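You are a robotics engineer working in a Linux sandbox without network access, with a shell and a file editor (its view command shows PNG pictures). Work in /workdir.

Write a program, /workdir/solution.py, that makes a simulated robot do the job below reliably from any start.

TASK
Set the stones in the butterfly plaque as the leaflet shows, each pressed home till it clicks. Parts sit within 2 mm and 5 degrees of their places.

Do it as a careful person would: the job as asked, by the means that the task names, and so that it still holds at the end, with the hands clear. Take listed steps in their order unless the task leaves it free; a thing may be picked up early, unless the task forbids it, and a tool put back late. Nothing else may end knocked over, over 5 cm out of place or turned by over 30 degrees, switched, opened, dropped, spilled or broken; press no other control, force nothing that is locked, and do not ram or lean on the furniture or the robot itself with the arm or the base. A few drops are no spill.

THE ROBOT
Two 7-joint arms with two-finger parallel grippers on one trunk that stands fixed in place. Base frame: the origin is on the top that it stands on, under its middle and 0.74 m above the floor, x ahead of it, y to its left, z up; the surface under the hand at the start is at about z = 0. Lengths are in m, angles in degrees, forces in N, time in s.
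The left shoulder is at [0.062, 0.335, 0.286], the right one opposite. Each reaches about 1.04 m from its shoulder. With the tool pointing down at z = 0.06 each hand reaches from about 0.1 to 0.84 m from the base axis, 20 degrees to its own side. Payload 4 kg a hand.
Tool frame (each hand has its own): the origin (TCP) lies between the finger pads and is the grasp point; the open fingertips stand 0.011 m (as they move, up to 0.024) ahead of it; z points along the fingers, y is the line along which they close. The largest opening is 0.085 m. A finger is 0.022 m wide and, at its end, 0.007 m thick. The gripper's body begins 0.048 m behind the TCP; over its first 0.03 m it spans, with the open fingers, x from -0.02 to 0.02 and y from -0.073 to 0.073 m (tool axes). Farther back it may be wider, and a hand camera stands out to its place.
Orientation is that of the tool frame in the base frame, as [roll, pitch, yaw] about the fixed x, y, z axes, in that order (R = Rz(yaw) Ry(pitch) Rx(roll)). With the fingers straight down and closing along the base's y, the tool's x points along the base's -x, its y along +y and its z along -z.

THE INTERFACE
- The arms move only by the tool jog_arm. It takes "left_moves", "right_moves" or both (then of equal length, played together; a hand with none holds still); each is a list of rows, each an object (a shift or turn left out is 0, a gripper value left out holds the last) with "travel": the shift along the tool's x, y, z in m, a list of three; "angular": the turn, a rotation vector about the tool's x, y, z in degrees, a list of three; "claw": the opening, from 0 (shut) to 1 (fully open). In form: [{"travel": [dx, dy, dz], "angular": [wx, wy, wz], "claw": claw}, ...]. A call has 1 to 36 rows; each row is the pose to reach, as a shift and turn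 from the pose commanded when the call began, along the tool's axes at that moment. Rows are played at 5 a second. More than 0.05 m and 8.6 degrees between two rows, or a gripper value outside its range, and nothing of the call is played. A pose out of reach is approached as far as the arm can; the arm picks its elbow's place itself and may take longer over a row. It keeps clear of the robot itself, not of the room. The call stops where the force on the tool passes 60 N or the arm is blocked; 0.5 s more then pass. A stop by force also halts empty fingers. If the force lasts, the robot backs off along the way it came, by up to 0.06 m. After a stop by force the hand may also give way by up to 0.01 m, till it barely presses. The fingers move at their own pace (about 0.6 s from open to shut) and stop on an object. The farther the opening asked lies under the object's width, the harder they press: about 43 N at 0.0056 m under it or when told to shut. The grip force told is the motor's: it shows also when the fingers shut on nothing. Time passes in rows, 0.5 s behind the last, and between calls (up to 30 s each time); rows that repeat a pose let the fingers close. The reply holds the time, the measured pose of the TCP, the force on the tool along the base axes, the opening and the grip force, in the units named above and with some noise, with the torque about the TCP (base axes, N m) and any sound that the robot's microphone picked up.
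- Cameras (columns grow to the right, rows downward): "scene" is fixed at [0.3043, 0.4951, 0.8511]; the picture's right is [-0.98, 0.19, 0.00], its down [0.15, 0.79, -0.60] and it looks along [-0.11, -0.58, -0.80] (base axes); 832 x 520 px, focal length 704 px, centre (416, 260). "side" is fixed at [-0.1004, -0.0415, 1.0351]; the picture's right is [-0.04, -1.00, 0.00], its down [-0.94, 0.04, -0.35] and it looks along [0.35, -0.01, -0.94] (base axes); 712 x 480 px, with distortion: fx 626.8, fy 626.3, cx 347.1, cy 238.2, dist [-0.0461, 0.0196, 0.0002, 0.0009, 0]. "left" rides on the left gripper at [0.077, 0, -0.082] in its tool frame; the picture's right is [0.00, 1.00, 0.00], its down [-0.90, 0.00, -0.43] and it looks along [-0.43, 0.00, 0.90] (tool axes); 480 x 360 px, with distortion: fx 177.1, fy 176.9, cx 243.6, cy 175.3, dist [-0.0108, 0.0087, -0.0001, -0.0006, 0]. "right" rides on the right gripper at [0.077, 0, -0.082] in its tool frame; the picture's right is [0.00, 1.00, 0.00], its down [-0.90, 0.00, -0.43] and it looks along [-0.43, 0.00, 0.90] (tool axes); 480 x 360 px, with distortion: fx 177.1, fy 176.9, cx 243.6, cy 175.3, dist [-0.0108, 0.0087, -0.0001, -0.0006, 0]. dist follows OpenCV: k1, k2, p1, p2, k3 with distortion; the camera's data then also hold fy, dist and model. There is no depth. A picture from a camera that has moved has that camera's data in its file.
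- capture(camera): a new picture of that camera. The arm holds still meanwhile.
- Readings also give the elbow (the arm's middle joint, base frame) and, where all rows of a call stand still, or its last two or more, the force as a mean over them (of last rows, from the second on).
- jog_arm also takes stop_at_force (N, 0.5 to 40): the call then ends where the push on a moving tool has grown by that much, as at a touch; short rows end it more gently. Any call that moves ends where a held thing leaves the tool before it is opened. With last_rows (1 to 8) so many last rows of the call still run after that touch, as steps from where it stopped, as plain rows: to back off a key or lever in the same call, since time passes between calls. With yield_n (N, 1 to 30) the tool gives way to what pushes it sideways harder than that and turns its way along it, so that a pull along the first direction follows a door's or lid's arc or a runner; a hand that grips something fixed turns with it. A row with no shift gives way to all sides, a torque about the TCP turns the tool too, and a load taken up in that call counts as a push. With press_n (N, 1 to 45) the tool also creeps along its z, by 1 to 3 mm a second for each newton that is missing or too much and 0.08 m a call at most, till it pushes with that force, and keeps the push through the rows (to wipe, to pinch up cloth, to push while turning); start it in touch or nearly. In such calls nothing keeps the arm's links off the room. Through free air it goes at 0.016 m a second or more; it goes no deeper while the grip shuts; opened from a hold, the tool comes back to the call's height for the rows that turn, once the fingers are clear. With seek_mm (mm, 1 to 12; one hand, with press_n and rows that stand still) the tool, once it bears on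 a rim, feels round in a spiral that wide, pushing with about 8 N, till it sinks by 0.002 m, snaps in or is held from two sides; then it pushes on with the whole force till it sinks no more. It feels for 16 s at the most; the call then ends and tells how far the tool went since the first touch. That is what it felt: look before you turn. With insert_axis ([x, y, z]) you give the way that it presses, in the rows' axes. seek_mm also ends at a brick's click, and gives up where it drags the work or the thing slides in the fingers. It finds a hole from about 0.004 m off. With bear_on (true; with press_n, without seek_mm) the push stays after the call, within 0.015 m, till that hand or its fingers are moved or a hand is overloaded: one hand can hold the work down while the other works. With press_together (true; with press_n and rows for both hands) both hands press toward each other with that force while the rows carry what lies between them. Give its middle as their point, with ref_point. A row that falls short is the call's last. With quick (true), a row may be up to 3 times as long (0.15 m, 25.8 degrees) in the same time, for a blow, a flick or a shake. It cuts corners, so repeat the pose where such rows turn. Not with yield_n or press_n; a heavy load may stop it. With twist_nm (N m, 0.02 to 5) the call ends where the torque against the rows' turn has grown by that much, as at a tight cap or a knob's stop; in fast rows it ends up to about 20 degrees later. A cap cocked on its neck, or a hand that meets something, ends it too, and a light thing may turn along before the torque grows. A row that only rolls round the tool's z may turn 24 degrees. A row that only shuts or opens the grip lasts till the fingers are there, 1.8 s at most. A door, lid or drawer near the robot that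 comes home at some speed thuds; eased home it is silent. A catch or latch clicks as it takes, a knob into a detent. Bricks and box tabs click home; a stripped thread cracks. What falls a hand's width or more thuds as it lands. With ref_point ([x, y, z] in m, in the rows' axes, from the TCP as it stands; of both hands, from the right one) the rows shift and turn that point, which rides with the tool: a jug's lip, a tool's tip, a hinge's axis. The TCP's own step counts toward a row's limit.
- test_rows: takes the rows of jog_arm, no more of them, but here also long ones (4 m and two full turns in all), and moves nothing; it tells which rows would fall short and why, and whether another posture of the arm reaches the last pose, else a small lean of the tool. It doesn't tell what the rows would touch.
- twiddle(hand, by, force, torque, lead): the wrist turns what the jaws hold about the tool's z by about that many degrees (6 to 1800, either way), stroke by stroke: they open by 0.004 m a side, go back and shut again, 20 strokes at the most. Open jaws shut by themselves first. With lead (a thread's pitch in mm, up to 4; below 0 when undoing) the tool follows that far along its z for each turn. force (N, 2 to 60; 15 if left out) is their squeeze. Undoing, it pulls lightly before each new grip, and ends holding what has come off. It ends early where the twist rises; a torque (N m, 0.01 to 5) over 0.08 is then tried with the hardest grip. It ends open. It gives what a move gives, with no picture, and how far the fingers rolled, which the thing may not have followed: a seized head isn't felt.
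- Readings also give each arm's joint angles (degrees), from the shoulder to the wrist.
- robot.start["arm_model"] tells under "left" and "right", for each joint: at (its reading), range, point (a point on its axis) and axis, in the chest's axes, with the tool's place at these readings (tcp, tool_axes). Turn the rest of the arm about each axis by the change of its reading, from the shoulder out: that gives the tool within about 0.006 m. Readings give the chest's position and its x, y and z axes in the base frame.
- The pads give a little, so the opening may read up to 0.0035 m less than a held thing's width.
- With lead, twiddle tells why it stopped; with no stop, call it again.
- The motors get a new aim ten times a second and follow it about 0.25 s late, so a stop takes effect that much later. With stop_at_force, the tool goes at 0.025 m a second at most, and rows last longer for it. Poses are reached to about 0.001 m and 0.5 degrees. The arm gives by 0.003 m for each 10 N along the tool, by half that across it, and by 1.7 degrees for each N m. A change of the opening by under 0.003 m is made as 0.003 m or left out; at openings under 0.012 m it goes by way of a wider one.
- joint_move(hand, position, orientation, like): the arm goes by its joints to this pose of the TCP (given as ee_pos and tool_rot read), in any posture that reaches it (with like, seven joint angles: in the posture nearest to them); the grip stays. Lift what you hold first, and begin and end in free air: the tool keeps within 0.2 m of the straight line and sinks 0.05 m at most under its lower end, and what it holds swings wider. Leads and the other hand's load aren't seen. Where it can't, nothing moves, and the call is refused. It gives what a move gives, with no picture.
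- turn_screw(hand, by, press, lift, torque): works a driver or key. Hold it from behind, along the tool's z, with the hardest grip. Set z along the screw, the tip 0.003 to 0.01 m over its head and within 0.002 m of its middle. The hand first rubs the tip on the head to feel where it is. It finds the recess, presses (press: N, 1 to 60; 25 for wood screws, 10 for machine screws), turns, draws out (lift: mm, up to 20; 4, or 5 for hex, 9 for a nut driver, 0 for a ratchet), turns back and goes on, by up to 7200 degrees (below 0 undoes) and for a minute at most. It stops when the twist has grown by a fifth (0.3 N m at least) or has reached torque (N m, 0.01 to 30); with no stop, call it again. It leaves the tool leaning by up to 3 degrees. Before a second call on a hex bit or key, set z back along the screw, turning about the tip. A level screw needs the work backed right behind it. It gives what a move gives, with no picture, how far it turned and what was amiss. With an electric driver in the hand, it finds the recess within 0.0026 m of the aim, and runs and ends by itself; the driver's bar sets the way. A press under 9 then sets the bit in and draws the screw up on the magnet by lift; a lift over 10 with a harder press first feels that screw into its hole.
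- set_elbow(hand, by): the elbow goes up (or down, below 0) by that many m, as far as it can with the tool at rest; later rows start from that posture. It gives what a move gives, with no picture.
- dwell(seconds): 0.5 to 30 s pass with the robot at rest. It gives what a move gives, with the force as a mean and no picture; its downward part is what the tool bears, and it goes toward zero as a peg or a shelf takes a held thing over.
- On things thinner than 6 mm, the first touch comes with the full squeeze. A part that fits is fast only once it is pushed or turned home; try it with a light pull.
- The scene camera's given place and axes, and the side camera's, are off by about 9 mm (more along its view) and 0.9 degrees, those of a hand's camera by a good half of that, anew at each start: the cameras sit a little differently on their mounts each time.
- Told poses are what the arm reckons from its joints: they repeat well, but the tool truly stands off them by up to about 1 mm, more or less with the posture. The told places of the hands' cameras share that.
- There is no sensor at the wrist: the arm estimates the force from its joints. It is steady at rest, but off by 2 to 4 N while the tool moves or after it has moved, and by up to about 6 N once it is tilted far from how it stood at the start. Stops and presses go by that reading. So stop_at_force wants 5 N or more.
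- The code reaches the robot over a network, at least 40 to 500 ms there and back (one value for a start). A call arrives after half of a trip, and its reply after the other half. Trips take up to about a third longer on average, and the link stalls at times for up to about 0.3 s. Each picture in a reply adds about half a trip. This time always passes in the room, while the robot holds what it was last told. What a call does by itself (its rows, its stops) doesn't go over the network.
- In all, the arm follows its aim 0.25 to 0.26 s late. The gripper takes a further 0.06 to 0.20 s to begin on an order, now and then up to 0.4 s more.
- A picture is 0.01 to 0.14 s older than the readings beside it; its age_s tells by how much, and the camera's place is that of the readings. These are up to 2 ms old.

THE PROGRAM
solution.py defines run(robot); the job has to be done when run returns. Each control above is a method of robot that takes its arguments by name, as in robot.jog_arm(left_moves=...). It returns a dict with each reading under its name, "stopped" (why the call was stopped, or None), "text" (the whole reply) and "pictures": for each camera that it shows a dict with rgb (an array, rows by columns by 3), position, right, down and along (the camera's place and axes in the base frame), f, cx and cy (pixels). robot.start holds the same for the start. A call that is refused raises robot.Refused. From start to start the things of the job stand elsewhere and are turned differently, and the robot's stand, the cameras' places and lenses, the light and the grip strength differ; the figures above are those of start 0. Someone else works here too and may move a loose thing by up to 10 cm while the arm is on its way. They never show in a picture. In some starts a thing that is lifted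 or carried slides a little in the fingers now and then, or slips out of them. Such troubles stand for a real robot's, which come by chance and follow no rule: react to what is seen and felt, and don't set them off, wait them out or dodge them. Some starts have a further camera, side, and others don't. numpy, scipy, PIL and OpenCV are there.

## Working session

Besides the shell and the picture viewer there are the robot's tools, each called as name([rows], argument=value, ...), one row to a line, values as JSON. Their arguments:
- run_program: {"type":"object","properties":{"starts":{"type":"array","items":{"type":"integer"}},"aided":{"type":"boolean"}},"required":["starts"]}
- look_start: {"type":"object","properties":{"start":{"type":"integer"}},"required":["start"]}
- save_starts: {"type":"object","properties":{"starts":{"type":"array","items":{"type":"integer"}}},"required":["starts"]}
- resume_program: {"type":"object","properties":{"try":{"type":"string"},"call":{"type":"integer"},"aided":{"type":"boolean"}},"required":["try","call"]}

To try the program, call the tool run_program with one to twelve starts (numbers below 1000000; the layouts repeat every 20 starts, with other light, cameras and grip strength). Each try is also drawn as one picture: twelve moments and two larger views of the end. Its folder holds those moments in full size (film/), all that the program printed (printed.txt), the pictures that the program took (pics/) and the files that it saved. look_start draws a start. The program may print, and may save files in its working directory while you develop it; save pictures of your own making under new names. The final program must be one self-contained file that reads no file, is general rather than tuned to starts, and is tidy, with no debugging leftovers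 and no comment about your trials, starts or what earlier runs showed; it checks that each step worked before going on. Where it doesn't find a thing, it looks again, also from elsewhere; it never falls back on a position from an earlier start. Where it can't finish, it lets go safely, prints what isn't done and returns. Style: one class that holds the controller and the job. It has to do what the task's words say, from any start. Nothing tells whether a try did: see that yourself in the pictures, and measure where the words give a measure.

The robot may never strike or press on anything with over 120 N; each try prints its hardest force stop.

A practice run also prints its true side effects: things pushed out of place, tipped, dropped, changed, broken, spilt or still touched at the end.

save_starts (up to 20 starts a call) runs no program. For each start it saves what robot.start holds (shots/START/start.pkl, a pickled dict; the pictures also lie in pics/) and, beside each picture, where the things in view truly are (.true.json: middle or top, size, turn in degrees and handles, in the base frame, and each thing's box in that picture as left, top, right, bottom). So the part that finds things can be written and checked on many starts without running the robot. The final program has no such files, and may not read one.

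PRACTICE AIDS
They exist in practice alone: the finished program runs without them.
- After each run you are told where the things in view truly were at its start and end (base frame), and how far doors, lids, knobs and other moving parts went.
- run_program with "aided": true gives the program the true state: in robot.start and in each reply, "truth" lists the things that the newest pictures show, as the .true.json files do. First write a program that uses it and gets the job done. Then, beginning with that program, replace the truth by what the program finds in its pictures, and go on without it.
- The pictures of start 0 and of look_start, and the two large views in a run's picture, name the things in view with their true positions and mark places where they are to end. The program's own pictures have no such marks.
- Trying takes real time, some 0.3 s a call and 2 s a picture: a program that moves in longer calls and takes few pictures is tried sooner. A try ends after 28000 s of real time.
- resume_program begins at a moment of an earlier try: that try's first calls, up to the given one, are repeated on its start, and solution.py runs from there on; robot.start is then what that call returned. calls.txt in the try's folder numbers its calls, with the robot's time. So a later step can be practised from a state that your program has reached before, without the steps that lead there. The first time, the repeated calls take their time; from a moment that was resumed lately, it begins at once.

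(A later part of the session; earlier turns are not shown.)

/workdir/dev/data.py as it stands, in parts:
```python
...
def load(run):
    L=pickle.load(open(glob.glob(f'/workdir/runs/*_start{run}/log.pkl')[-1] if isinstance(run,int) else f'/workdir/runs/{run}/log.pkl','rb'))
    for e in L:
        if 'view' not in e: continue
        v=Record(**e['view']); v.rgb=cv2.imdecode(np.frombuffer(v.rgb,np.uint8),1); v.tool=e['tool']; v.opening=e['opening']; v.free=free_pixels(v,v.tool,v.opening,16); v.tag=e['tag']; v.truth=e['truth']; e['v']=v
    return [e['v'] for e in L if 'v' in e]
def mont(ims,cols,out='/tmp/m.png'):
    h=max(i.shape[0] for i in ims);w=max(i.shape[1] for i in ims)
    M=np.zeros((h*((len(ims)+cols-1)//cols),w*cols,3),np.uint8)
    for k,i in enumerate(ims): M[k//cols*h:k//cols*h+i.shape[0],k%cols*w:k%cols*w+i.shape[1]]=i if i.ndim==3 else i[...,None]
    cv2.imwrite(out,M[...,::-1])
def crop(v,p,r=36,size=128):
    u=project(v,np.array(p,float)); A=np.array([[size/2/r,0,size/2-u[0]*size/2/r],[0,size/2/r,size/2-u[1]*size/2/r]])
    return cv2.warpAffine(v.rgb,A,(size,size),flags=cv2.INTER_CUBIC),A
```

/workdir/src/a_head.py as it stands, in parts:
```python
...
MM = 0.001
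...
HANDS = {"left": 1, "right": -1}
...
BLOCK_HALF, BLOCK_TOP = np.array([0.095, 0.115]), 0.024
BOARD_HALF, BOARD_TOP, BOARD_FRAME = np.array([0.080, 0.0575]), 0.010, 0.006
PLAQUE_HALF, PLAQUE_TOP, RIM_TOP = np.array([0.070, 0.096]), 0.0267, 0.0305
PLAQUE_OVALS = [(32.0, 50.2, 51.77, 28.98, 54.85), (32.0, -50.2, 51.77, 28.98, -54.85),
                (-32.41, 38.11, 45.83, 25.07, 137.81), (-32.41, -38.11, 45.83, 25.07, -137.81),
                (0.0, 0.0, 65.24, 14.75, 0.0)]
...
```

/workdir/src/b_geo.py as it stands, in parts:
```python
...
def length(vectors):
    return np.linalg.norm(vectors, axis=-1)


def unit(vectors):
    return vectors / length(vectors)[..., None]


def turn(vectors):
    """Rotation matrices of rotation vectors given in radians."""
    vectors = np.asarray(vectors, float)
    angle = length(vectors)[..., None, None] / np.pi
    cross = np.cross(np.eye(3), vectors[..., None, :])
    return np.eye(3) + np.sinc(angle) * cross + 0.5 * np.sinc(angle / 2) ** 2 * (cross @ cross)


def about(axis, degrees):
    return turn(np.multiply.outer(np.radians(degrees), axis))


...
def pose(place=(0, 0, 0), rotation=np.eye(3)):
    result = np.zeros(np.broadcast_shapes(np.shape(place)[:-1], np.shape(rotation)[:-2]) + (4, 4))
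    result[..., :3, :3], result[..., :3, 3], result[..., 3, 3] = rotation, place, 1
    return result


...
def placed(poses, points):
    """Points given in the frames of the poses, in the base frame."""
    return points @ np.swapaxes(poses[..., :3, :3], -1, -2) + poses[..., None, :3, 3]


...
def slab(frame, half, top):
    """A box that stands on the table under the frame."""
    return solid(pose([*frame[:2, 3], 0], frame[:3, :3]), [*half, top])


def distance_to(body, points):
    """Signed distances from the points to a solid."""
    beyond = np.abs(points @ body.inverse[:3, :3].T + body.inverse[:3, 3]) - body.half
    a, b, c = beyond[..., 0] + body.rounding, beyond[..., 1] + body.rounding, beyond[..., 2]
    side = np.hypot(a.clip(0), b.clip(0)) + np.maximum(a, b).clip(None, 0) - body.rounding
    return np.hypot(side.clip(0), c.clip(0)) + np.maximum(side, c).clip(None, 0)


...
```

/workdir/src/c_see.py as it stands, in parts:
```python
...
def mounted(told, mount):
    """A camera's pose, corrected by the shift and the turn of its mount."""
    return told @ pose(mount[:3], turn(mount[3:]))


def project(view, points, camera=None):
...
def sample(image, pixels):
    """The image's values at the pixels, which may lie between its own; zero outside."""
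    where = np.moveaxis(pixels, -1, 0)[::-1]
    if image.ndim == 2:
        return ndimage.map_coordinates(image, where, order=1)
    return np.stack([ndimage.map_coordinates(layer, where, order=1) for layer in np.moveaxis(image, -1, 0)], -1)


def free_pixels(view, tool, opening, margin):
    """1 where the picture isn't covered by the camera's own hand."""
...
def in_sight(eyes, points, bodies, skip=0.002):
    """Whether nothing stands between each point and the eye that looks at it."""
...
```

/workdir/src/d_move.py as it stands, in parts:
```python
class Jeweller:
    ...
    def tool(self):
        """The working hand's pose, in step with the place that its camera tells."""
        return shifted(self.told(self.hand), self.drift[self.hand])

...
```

View /tmp/m.png

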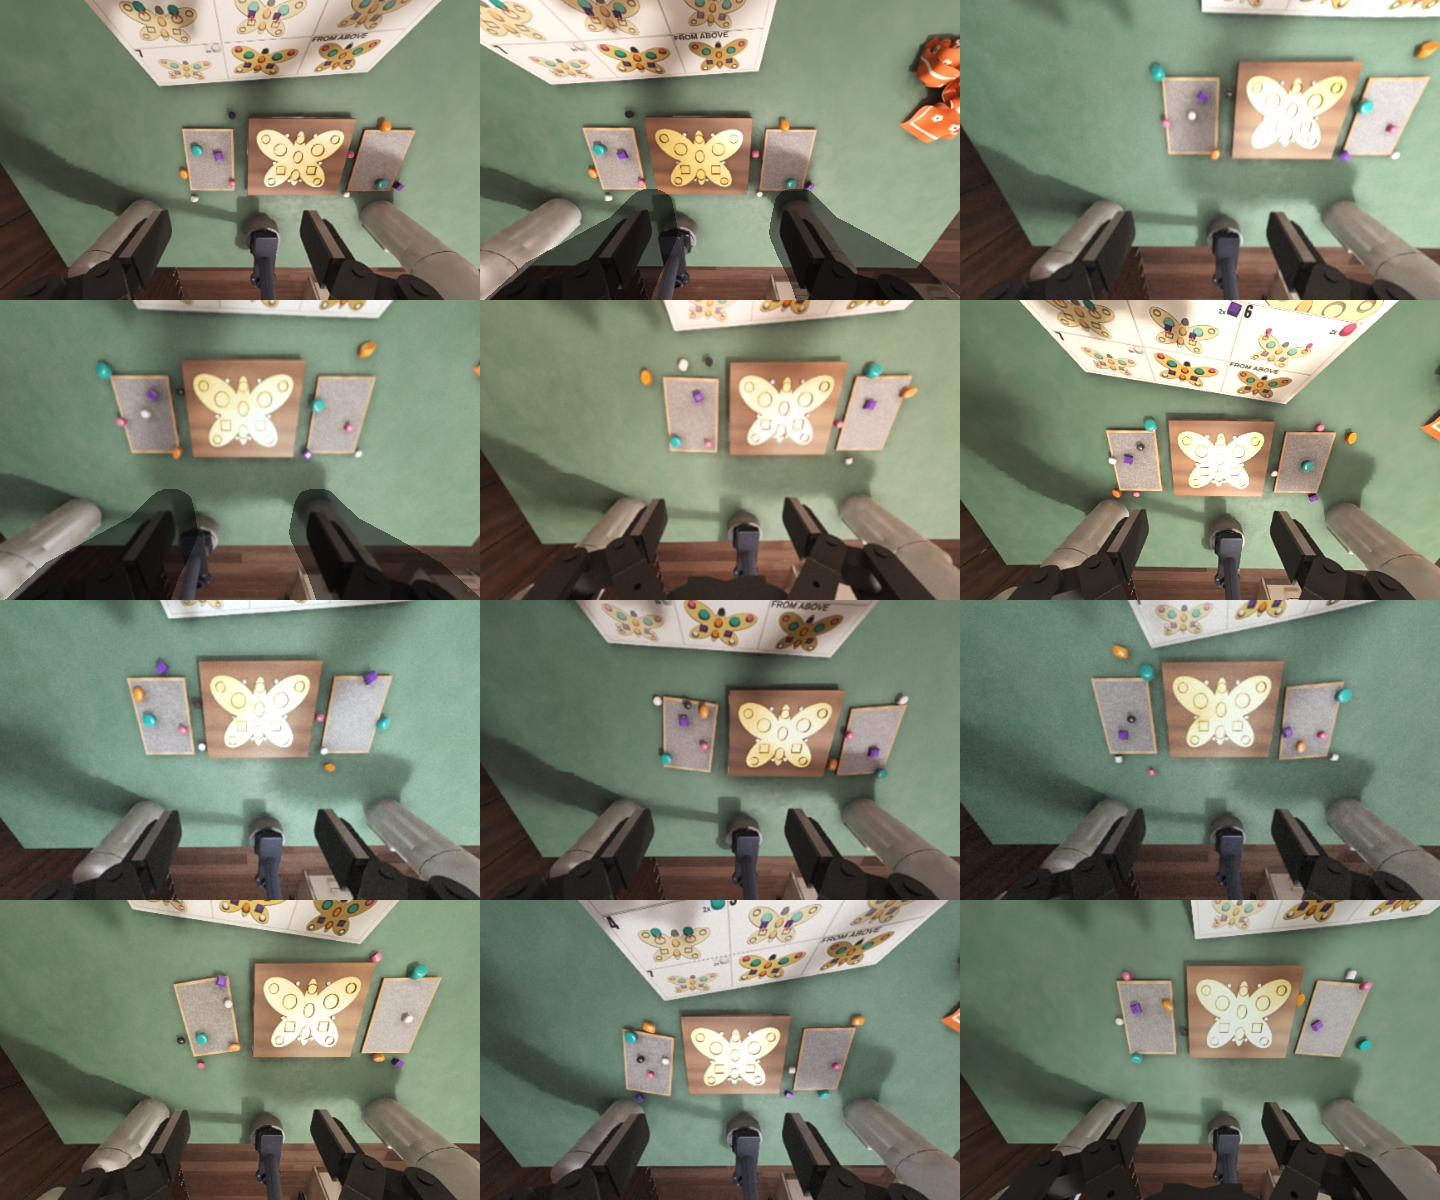

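```bash
cd /workdir && cat >> src/c_see.py <<'E'


def brightness(view):
    return view.rgb[..., 1].astype(np.float32)


def redness(view):
    """Red against green: about 0 on felt, 25 on wood and -25 on the mat, in light and in shade."""
    red, green = np.moveaxis(view.rgb[..., :2].astype(np.float32), -1, 0)
    return 200 * (red - green) / (red + green + 20)


def level_grid(half, step):
    """Points of a level grid round the origin, rows along x and columns along y."""
    x, y = (step * np.arange(-count, count + 1) for count in np.round(np.divide(half, step)))
    return np.stack(np.broadcast_arrays(x[:, None], y, 0), -1)


def best_fit(residuals, guess, prior, rounds=3):
    """Robust Gauss-Newton: the values that make the residuals, given in their own spread, least."""
    values = np.array(guess, float)
    for _ in range(rounds):
        error = residuals(values)
        slopes = np.stack([(residuals(values + step) - error) * 1e3 for step in np.diag(prior) / 1e3], 1)
        weighted = slopes.T / (1 + error ** 2)
        values -= prior * np.linalg.solve(weighted @ slopes + np.eye(len(values)), weighted @ error + values / prior)
    return values


# ---------------------------------------------------------------- plaque, boards and leaflet

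def oval_frames():
    return [(pose([x * MM, y * MM, 0], about(Z, angle)), np.array([a, b, 1]) * MM)
            for x, y, a, b, angle in PLAQUE_OVALS]


def on_plaque(points, margin=0.0):
    """For each of the plaque's ovals, which of the points, given in its frame, lie on it."""
    return np.array([length((placed(np.linalg.inv(frame), points) / (half + margin))[..., :2]) < 1
                     for frame, half in oval_frames()])


def plaque_outline():
    """Points on the plaque's upper edge, with the way off the plaque at each."""
    circle = about(Z, np.arange(0, 360, 4))[..., 0]
    points = np.concatenate([placed(frame, circle * half) for frame, half in oval_frames()])
    normals = np.concatenate([unit(circle / half) @ frame[:3, :3].T for frame, half in oval_frames()])
    on_body = np.arange(len(points)) >= 4 * len(circle)
    keep = (on_plaque(points, 0.005).sum(axis=0) == 1) & (~on_body | (points[:, 0] < -0.054))
    return points[keep] + PLAQUE_TOP * Z, normals[keep]


def board_outline():
    """Points on the line between a board's frame and its felt, with the way onto the felt at each."""
    x, y = BOARD_HALF - BOARD_FRAME
    shares = np.linspace(-0.9, 0.9, 25)
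    sides = [([side * x, share * y, BOARD_TOP], -side * X) for side in (1, -1) for share in shares]
    sides += [([share * x, side * y, BOARD_TOP], -side * Y) for side in (1, -1) for share in shares]
    return tuple(np.array(sides).swapaxes(0, 1))


def plaque_pattern(points):
    """How brightness and redness run over the block and round it."""
    gold, wood = on_plaque(points).any(axis=0), np.all(np.abs(points[..., :2]) < BLOCK_HALF, axis=-1)
    return np.stack([100.0 * gold, np.select([gold, wood], [8, 30], -25)], -1)


def board_pattern(points):
    beyond = (np.abs(points[..., :2]) - BOARD_HALF).max(axis=-1)
    return np.select([beyond < -BOARD_FRAME, beyond < 0], [3, 22], -25)[..., None]


def match_pattern(view, layers, pattern, half, height, angles):
    """How well a flat pattern, at its best angle, fits each place of the table; with the frames."""
    grid = level_grid((0.36, 0.66), 0.003) + [0.32, 0, height]
    pixels = project(view, grid)
    level = np.stack([sample(layer(view), pixels) for layer in layers], -1).astype(np.float32)
    seen = sample(view.free, pixels) > 0.9
    level[~seen] = np.median(level[seen], axis=0)
    patch = level_grid([length(half)] * 2, 0.003)
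    scores = np.array([cv2.matchTemplate(level, pattern(patch @ about(Z, angle)).astype(np.float32),
                                         cv2.TM_CCOEFF_NORMED) for angle in angles])
    edge = len(patch) // 2
    return scores.max(axis=0), pose(grid[edge:-edge, edge:-edge] * [1, 1, 0], about(Z, angles[scores.argmax(axis=0)]))


def find_edges(view, image, points, normals, radius, bodies):
    """Where the image falls most steeply along the normals near the points, for those that show an edge."""
    pixels = project(view, points)
    across = unit(project(view, points + MM * np.cross(normals, Z)) - pixels) @ [[0, 1], [-1, 0]]
    across *= np.sign(((project(view, points + MM * normals) - pixels) * across).sum(axis=1))[:, None]
    steps = np.arange(-radius - 2, radius + 2.1, 0.25)
    lines = pixels[:, None] + steps[:, None] * across[:, None]
    fall = -4 * ndimage.gaussian_filter1d(sample(image, lines), 3, order=1)[:, 7:-7]
    peak = 1 + fall[:, 1:-1].argmax(axis=1)
    before, top, after = np.take_along_axis(fall, peak[:, None] + [-1, 0, 1], axis=1).T
    offset = steps[peak + 7] + 0.125 * (before - after) / np.minimum(before - 2 * top + after, -1e-6)
    seen = (sample(view.free, lines).min(axis=1) > 0.99) & in_sight(view.camera[:3, 3], points, bodies)
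    found = seen & (top > 2.5) & (top >= np.maximum(before, after))
    return found, (pixels + offset[:, None] * across)[found], across[found], seen.sum()


def fit_outline(views, layer, outline, frame, radii, bodies=(), mount=None):
    """Lays a flat outline onto its edges in the views; given a mount, that is corrected too.

    Returns the frame, the mount, and how many of the points in sight then lie on an edge.
    """
    points, normals = outline
    values = np.r_[0, 0, 0, 0, [] if mount is None else mount]
    prior = np.array([0.01, 0.01, 0.05, 0.3] + [0.004] * 3 + [0.006] * 3)[:len(values)]

    def moved(values):
        return frame @ pose([*values[:2], 0], turn(values[2] * Z))

    def residuals(values):
        errors = []
        for view, (found, pixels, across, _) in zip(views, edges):
            camera = None if mount is None else mounted(view.told, values[4:])
            errors.append(((project(view, placed(moved(values), points[found]), camera) - pixels) * across).sum(axis=1))
        return (np.concatenate(errors) + values[3]) / (0.2 * radius)

    for radius in radii:
        here = moved(values)
        edges = [find_edges(view, layer(view), placed(here, points), normals @ here[:3, :3].T, radius, bodies)
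                 for view in views]
        values = best_fit(residuals, values, prior)
        for view in views if mount is not None else ():
            view.camera = mounted(view.told, values[4:])
    agreeing = np.sum(np.abs(residuals(values)) < 2)
    return Record(frame=moved(values), mount=values[4:], count=agreeing,
                  share=agreeing / max(1, sum(edge[3] for edge in edges)))


def find_plaque(view):
    scores, frames = match_pattern(view, (brightness, redness), plaque_pattern, BLOCK_HALF * 0.9,
                                   PLAQUE_TOP, np.arange(0, 360, 5))
    fit = fit_outline([view], brightness, plaque_outline(), frames.reshape(-1, 4, 4)[scores.argmax()], (4, 3, 2))
    return fit.frame if scores.max() > 0.6 and fit.share > 0.5 else None


def find_boards(view, block):
    scores, frames = match_pattern(view, (redness,), board_pattern, BOARD_HALF * 0.95, BOARD_TOP, np.arange(0, 180, 5))
    scores[distance_to(slab(block, BLOCK_HALF, 1), frames[..., :3, 3]) < 0.04] = 0
    boards = []
    while scores.max() > 0.35:
        frame = frames.reshape(-1, 4, 4)[scores.argmax()]
        fit = fit_outline([view], redness, board_outline(), frame, (4, 3, 2))
        boards += [fit.frame] * int(fit.share > 0.55 and fit.count > 30)
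        scores[length(frames[..., :3, 3] - frame[:3, 3]) < 0.1] = 0
    return boards


def find_leaflet(view, block):
    """The middle of the leaflet's foot, its x axis pointing away from the robot; None if not in sight."""
    grid = level_grid((0.12, 0.45), 0.002) + block[:3, 3] + 0.22 * X
    pixels = project(view, grid)
    colours = sample(view.rgb.astype(np.float32), pixels)
    seen = sample(view.free, pixels) > 0.9
    paper = (colours.min(axis=-1) > 1.05 * np.median(colours[seen, 1])) & (sample(redness(view), pixels) > -10)
    labels, count = ndimage.label(ndimage.binary_opening(paper & seen, iterations=3))
    if not count:
        return None
    sheet = labels == 1 + np.bincount(labels.ravel())[1:].argmax()
    front = grid[sheet.argmax(axis=0), np.arange(sheet.shape[1])][sheet.any(axis=0)]
    angles = np.arange(-35, 35.1, 0.5)
    depths = about(Z, angles)[..., 0] @ front.T
    on_foot = depths < depths.min(axis=1, keepdims=True) + 0.007
    best = on_foot.sum(axis=1).argmax()
    if on_foot[best].sum() < 40:
        return None
    foot = front[on_foot[best]]
    return pose((foot[0] + foot[-1]) / 2, about(Z, angles[best]))
E
cat > /tmp/a.py <<'E'
exec(open('/workdir/dev/data.py').read())
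import time
def tr(V,n): 
    return list({tuple(t['centre']):t for v in V for t in v.truth if t['name']==n}.values())
def ang(F): return np.degrees(np.arctan2(F[1,0],F[0,0]))
cal={}
for r in map(int,sys.argv[1:]):
    V=load(r); t0=time.time()
    P=find_plaque(V[0]); b=np.array(tr(V,'setting block')[0]['centre'])
    print(r,'first',(P[:2,3]-b[:2])*1e3,'%.1f'%ang(P),end=' | '); M={}
    for h in HANDS:
        m=np.zeros(6); used=[]
        for v in [v for v in V if v.hand==h and v.tag[0]=='cal']:
            v.camera=mounted(v.told,m); used.append(v)
            f=fit_outline(used,brightness,plaque_outline(),P,(10,7,4,3,2) if len(used)<4 else (4,3,2),mount=m); P,m=f.frame,f.mount
        M[h]=m; print(h[0],len(used),(P[:2,3]-b[:2])*1e3,'%.2f'%ang(P),(m*1e3).round(1),'%.2f'%f.share,end=' | ')
    for v in V: v.camera=mounted(v.told,M[v.hand])
    B=find_boards(V[0],P); L=find_leaflet(V[0],P); print('%.1fs'%(time.time()-t0))
    B=[fit_outline([v for v in V if v.tag[0]=='survey'],redness,board_outline(),F,(4,3,2)).frame for F in B]
    o=[]
    for F in B:
        t=min(tr(V,'stone board'),key=lambda t:abs(t['centre'][1]-F[1,3])); o.append(np.r_[(F[:2,3]-t['centre'][:2])*1e3,(ang(F)-t['yaw'])%180-90].round(1))
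    t=tr(V,'butterfly plaque leaflet')[0]; T=pose([*t['centre'][:2],0],about(Z,t['yaw']+90))
    print('    boards',*o,'leaflet',None if L is None else ((np.linalg.inv(T)@L)[:2,3]*1e3,ang(np.linalg.inv(T)@L).round(1)))
    pickle.dump(dict(M=M,P=P,B=B,L=L),open(f'/workdir/dev/cal{r}.pkl','wb'))
E
cp /tmp/a.py dev/t_cal.py; python3 dev/t_cal.py 20 21 22 23 24 25 26 27 28 29
```

```text
20 first [2.37 5.83] -0.4 | l 6 [ 0.27 -1.07] -0.06 [ 4.7  0.1  1.4 -3.9  4.6 -4.1] 0.96 | r 6 [ 0.61 -0.18] 0.12 [ 2.6 -1.9  0.  -5.2 -4.4 -4.1] 0.98 | 1.8s
    boards leaflet (array([-89.38, 132.37]), np.float64(-1.0))
21 first [3.79 0.18] -0.3 | l 6 [2.09 0.26] -0.01 [ 2.  -0.1  3.7 -4.8 -0.5 -5.2] 0.96 | r 6 [0.46 0.74] -0.06 [-7.   0.9  4.6  0.8 -0.5  0.5] 0.97 | 1.7s
    boards leaflet (array([ -88.54, -116.42]), np.float64(1.0))
22 first [3.8  9.24] 0.5 | l 6 [0.99 0.07] -0.22 [ -1.    4.3 -20.5 -10.6   2.8  15.4] 0.96 | r 6 [2.82 0.06] 0.17 [-0.6 -0.2 -3.5 -4.3 -1.4  3.8] 0.88 | 1.7s
    boards leaflet (array([-88.68, 110.51]), np.float64(-0.5))
23 first [ 0.57 -6.71] -0.6 | l 6 [1.88 0.76] -0.22 [ -2.4  -0.4  -5.7   1.2 -12.7  -8.6] 0.96 | r 6 [ 0.98 -1.42] 0.09 [ -3.1   5.5   5.2   2.7   2.4 -10. ] 0.99 | 1.7s
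    boards [-0.6 -1.4  0. ] leaflet (array([-89.19,   2.18]), np.float64(-0.0))
24 first [ 3.81 -2.53] 0.6 | l 6 [ 0.09 -1.14] -0.09 [-2.   1.3  4.7 -0.4 -2.3 11.3] 0.95 | r 6 [1.44 0.32] 0.19 [  0.5  -3.5 -10.3   4.9  -5.4   2.3] 0.98 | 1.6s
    boards leaflet (array([-89.33, 102.14]), np.float64(-1.5))
25 first [5.56 4.36] 0.1 | l 6 [0.7  0.54] -0.13 [ 2.8  1.3  2.9 -5.1  1.5  5.4] 0.96 | r 6 [ 1.38 -0.59] 0.15 [-0.8 -0.1  2.8  5.5  6.4 -2.5] 0.98 | 1.7s
    boards leaflet None
26 first [ 5.89 -4.11] 0.1 | l 6 [1.04 0.75] -0.07 [ -1.7  -1.1  -1.6 -15.9  -9.7  -0.1] 0.95 | r 6 [ 1.69 -0.53] 0.23 [-6.4  2.4  5.   4.   3.3 -0.4] 0.99 | 1.7s
    boards leaflet (array([-89.97,  98.76]), np.float64(-0.5))
27 first [ 3.4 -2. ] 0.2 | l 6 [1.75 0.09] -0.08 [ -4.   -2.2  -6.2 -13.1  -3.    6. ] 0.98 | r 6 [ 0.12 -0.11] -0.03 [ 4.5 -4.3 -2.7  4.3  2.1 19.6] 0.99 | 1.7s
    boards leaflet None
28 first [5.45 3.18] 0.6 | l 6 [ 0.69 -0.92] -0.01 [  6.   -2.    5.6 -12.7  -5.5   8.4] 0.95 | r 6 [1.57 0.42] 0.10 [-1.7 -1.4  5.6  4.4 -3.2 -3.9] 0.98 | 1.7s
    boards [ 0.1  0.8 -0.2] leaflet (array([-92.13,  51.75]), np.float64(0.5))
29 first [-1.36  3.76] 0.0 | l 6 [-0.55  1.74] -0.08 [  0.9   4.4 -12.5   2.1  -5.3  -0.8] 0.96 | r 6 [ 1.5  -0.62] 0.02 [ -2.9   2.5   7.8  -4.7  -0.3 -12.1] 0.98 | 1.6s
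    boards leaflet (array([-90.96,  96.96]), np.float64(0.5))<string>:56: RuntimeWarning: invalid value encountered in divide
```

```bash
cd /workdir && cat > /tmp/a.py <<'E'
exec(open('/workdir/dev/data.py').read())
def tr(V,n): 
    return list({tuple(t['centre']):t for v in V for t in v.truth if t['name']==n}.values())
ims=[]
for r in range(20,30):
    V=load(r); C=pickle.load(open(f'dev/cal{r}.pkl','rb'))
    for v in V: v.camera=mounted(v.told,C['M'][v.hand])
    o=[]
    for h in HANDS:
        d=np.mean([v.tool[:3,3] for v in V if v.hand==h and v.tag[0]=='cal'],0)
    v=V[0]; sc,fr=match_pattern(v, (redness,), board_pattern, BOARD_HALF * 0.95, BOARD_TOP, np.arange(0, 180, 5))
    for t in tr(V,'stone board'):
        T=pose([*t['centre'][:2],0],about(Z,t['yaw']+90)); f=fit_outline([v],redness,board_outline(),T,(4,3,2))
        print(r,'%.2f'%sc[length(fr[...,:3,3]-T[:3,3])<.01].max(),f.count,'%.2f'%f.share,end=' | ')
        if r<23:
            S=min([v for v in V if v.tag[0]=='survey'],key=lambda v:length(v.camera[:2,3]-T[:2,3]))
            g=placed(T,level_grid((.09,.07),.0005))+Z*.01; ims.append(sample(S.rgb,project(S,g)))
            pr=sample(redness(S),project(S,g)); print('\n',np.median(pr[100:260],0)[10:50:2].round(),np.median(pr[100:260],0)[::-1][10:50:2].round())
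    print()
mont(ims,6)
E
python3 /tmp/a.py 2>&1 | grep -v Warn
```

```text
20 0.46 13 0.13 | 
 [0. 0. 0. 0. 0. 0. 0. 0. 0. 0. 0. 0. 0. 0. 0. 0. 0. 0. 0. 0.] [0. 0. 0. 0. 0. 0. 0. 0. 0. 0. 0. 0. 0. 0. 0. 0. 0. 0. 0. 0.]
20 0.26 53 0.53 | 
 [-6. -6. -6. -6. -6. -5. -1.  6. 16. 25. 29. 31. 31. 29. 25. 22. 19. 17. 17. 17.] [-4. -4. -4. -3. -0.  6. 17. 26. 29. 30. 31. 30. 27. 23. 20. 17. 17. 16. 16. 16.]

21 0.62 27 0.27 | 
 [0. 0. 0. 0. 0. 0. 0. 0. 0. 0. 0. 0. 0. 0. 0. 0. 0. 0. 0. 0.] [0. 0. 0. 0. 0. 0. 0. 0. 0. 0. 0. 0. 0. 0. 0. 0. 0. 0. 0. 0.]
21 0.27 22 0.22 | 
 [-5. -5. -5. -4. -5. -4. -4. -0.  6. 13. 16. 17. 17. 16. 14. 12. 11. 11. 11. 11.] [0. 0. 0. 0. 0. 0. 0. 0. 0. 0. 0. 0. 0. 0. 0. 0. 0. 0. 0. 0.]

22 0.31 9 0.09 | 
 [0. 0. 0. 0. 0. 0. 0. 0. 0. 0. 0. 0. 0. 0. 0. 0. 0. 0. 0. 0.] [0. 0. 0. 0. 0. 0. 0. 0. 0. 0. 0. 0. 0. 0. 0. 0. 0. 0. 0. 0.]
22 0.37 32 0.32 | 
 [0. 0. 0. 0. 0. 0. 0. 0. 0. 0. 0. 0. 0. 0. 0. 0. 0. 0. 0. 0.] [0. 0. 0. 0. 0. 0. 0. 0. 0. 0. 0. 0. 0. 0. 0. 0. 0. 0. 0. 0.]

23 0.59 26 0.31 | 23 0.39 61 0.69 | 
24 0.42 17 0.17 | 24 0.47 40 0.40 | 
25 0.54 27 0.27 | 25 0.43 34 0.34 | 
26 0.64 34 0.34 | 26 0.43 52 0.52 | 
27 0.59 7 0.07 | 27 0.45 43 0.43 | 
28 0.46 25 0.32 | 28 0.68 66 0.73 | 
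29 0.60 4 0.04 | 29 0.47 25 0.25 | 
```

View /tmp/m.png

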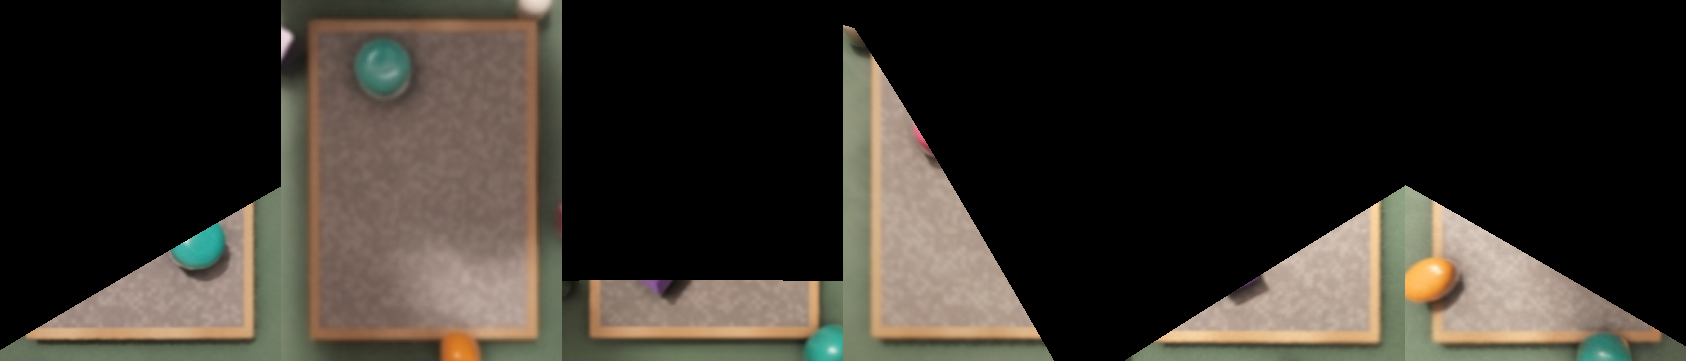

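```bash
cd /workdir && cat >> dev/data.py <<'E'
def loadcal(r):
    V=load(r); C=pickle.load(open(f'/workdir/dev/cal{r}.pkl','rb'))
    for v in V: v.camera=mounted(v.told,C['M'][v.hand]); v.free=free_pixels(v,v.tool,v.opening,5)
    return V,C
def groups(V):
    G={}
    for v in V:
        if v.tag[0]=='stone': G.setdefault(str(v.tag[1]),[]).append(v)
    return [(g[0].tag[1],g) for g in G.values()]
E
cat > /tmp/a.py <<'E'
exec(open('/workdir/dev/data.py').read())
rows=[]
for r in range(20,30):
    V,C=loadcal(r)
    for t,g in groups(V):
        if t['name'].split()[0] in sys.argv[1:] :
            ims=[crop(v,t['centre'],30,112)[0] for v in g[:6]]; ims+=[ims[0]*0]*(6-len(ims))
            cv2.putText(ims[0],'%d T%d'%(r,t['tilt']),(2,12),0,.45,(255,255,0)); rows+=ims
mont(rows,12)
E
cp /tmp/a.py dev/show.py; python3 dev/show.py white
```

```text
(no output)
```

View /tmp/m.png

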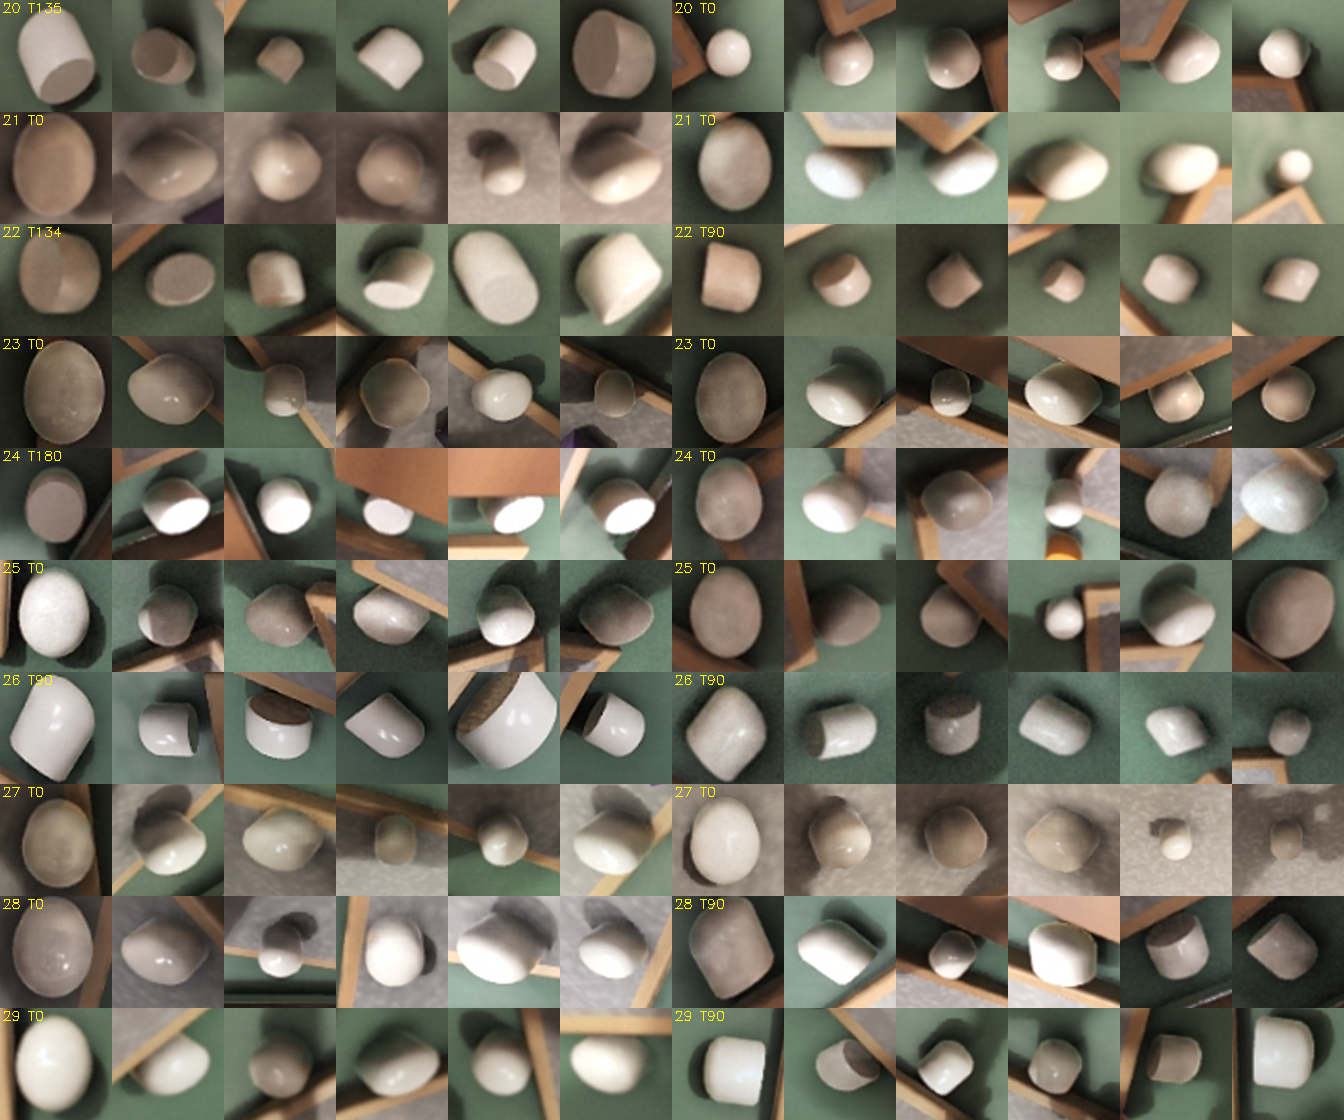

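```bash
cd /workdir && python3 dev/show.py purple && cp /tmp/m.png /tmp/m1.png && cat > /tmp/a.py <<'E'
exec(open('/workdir/dev/data.py').read())
rows=[]
for r in range(20,30):
    V,C=loadcal(r)
    for k in ('black','teal','orange','pink'):
        t,g=max([(t,g) for t,g in groups(V) if t['name'].startswith(k)],key=lambda a:a[0]['tilt'])
        ims=[crop(v,t['centre'],30 if k in('black','pink') else 42,112)[0] for v in g[:3]]
        cv2.putText(ims[0],'%d T%d'%(r,t['tilt']),(2,12),0,.45,(255,255,0)); rows+=ims
mont(rows,12)
E
python3 /tmp/a.py
```

```text
(no output)
```

View /tmp/m1.png

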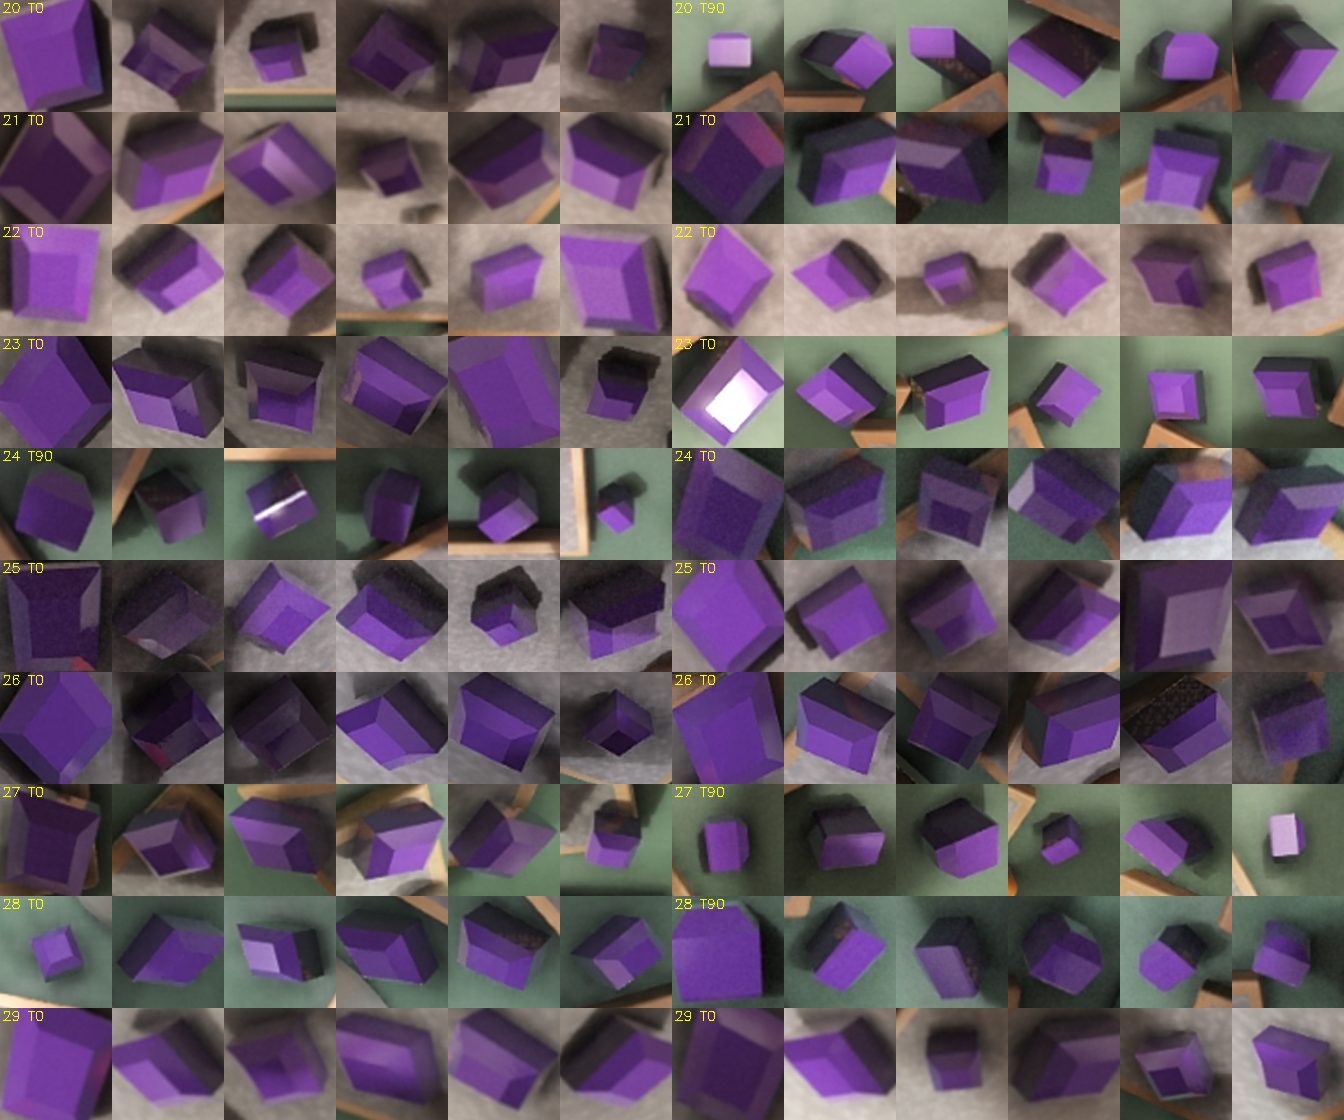

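View /tmp/m.png

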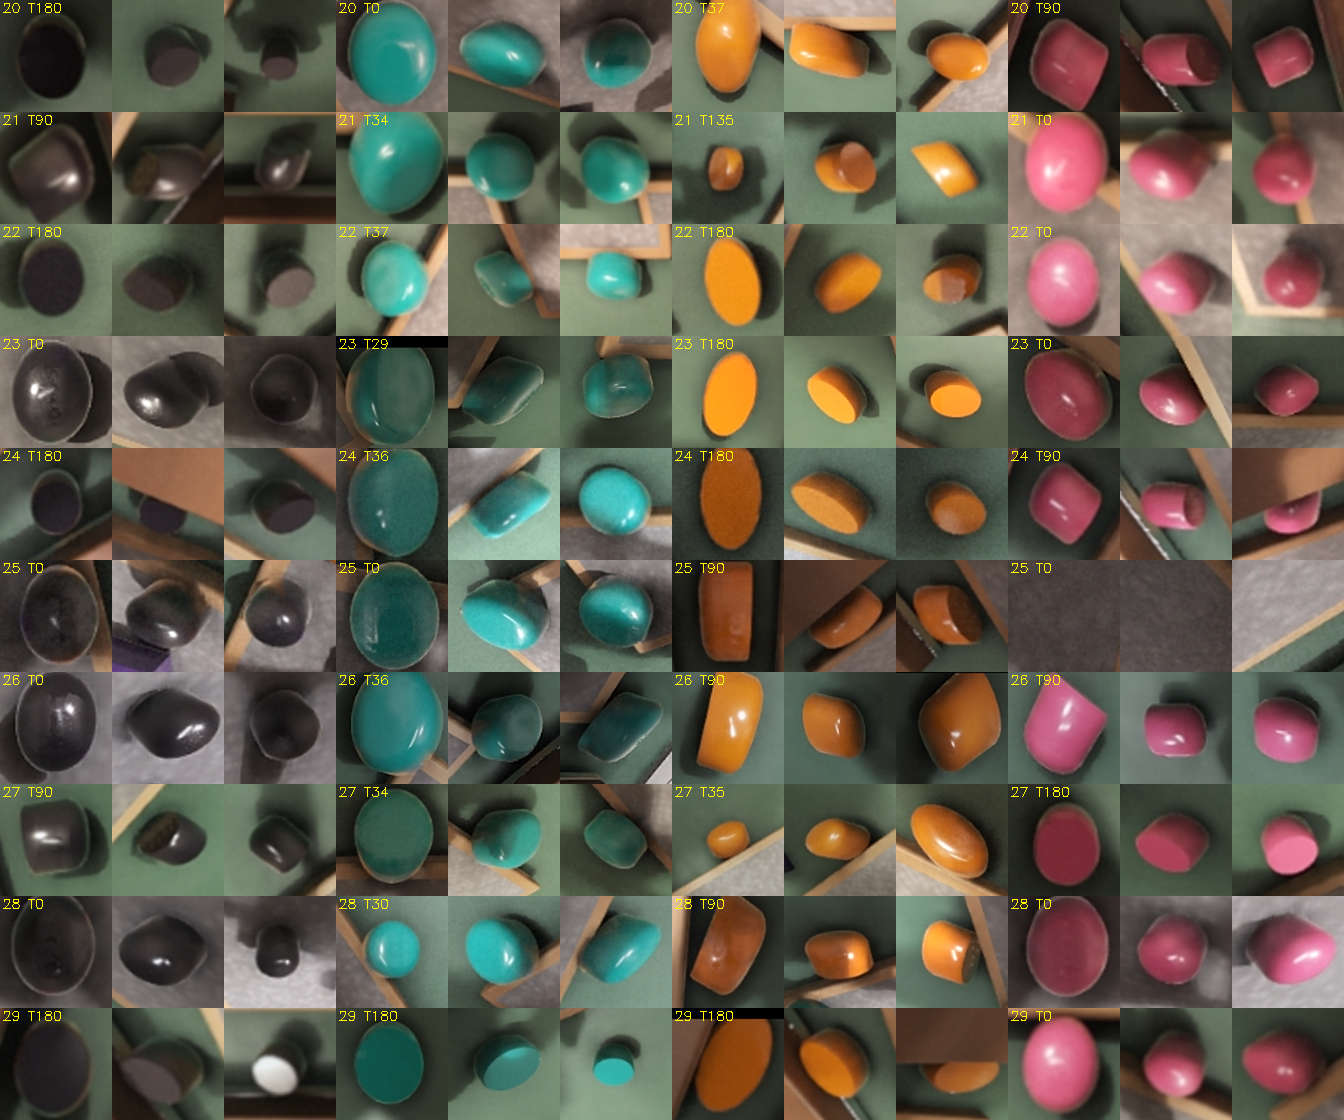

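```bash
cd /workdir && cat > /tmp/a.py <<'E'
exec(open('/workdir/dev/data.py').read())
def tr(V,n): 
    return list({tuple(t['centre']):t for v in V for t in v.truth if t['name']==n}.values())
def ch(c): c=np.log(c+10.); return np.stack([c[...,0]-c[...,1],c[...,2]-c[...,1],c.mean(-1)],-1)
import matplotlib
D={}
for r in range(20,30):
    V,C=loadcal(r); ref={}
    for h in HANDS:
        g=level_grid((.125,.145),.004).reshape(-1,3); d=distance_to(slab(pose(),BLOCK_HALF,1),g); g=placed(C['P'],g[(d>.008)&(d<.028)])
        cs=[]
        for v in [v for v in V if v.hand==h and v.tag[0]=='cal']:
            p=project(v,g); cs.append(sample(v.rgb.astype(float),p)[(sample(v.free,p)>.9)&in_sight(v.camera[:3,3],g,[slab(C['P'],BLOCK_HALF+.004,.026)])])
        ref[h]=np.median(ch(np.concatenate(cs)),0)
    print(r,ref['left'],ref['right'])
    for t,g in groups(V):
        for v in g:
            p=project(v,np.array(t['centre'])+level_grid((.005,.005),.0025).reshape(-1,3)); c=ch(sample(v.rgb.astype(float),p))-ref[v.hand]
            D.setdefault(t['name'].split()[0],[]).append(c)
    for t in tr(V,'stone board'):
        T=pose([*t['centre'][:2],0.01],about(Z,t['yaw']+90))
        for v in V[2::4]:
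            for nm,g in (('felt',level_grid((.06,.04),.02).reshape(-1,3)),('frame',np.array([[x,y,0] for x in np.linspace(-.07,.07,8) for y in(-.0545,.0545)])),('mat',np.array([[x,y,-.01] for x in(-.11,.11) for y in np.linspace(-.05,.05,8)]))):
                p=project(v,placed(T,g)); ok=sample(v.free,p)>.9; D.setdefault(nm,[]).append((ch(sample(v.rgb.astype(float),p))-ref[v.hand])[ok])
    for v in V[2:14:2]:
        for nm,g in (('wood',np.array([[x,y,.024] for x in(-.085,.085) for y in np.linspace(-.1,.1,12)])),('gold',np.array([[x,y,.027] for x in(-.015,.03) for y in np.linspace(-.02,.02,12)]))):
            p=project(v,placed(C['P'],g)); ok=sample(v.free,p)>.9; D.setdefault(nm,[]).append((ch(sample(v.rgb.astype(float),p))-ref[v.hand])[ok])
import matplotlib.pyplot as plt
f,a=plt.subplots(1,2,figsize=(15,7)); col=dict(black='k',white='c',teal='teal',purple='purple',pink='hotpink',orange='orange',felt='grey',frame='tan',mat='g',wood='brown',gold='y')
for k,c in D.items():
    c=np.concatenate(c); c=c[np.random.permutation(len(c))[:900]]; print(k,np.percentile(c,[10,50,90],axis=0).T.round(2).tolist()); a[0].plot(c[:,0],c[:,1],'.',ms=2,c=col[k]); a[1].plot(c[:,0],c[:,2],'.',ms=2,c=col[k])
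a[0].grid();a[1].grid();f.tight_layout();f.savefig('/tmp/m.png',dpi=85)
E
python3 -c "import matplotlib" 2>&1; python3 /tmp/a.py 2>&1 | tail -30
```

```text
Traceback (most recent call last):
  File "<string>", line 1, in <module>
    import matplotlib
ModuleNotFoundError: No module named 'matplotlib'
Traceback (most recent call last):
  File "/tmp/a.py", line 5, in <module>
    import matplotlib
ModuleNotFoundError: No module named 'matplotlib'
```

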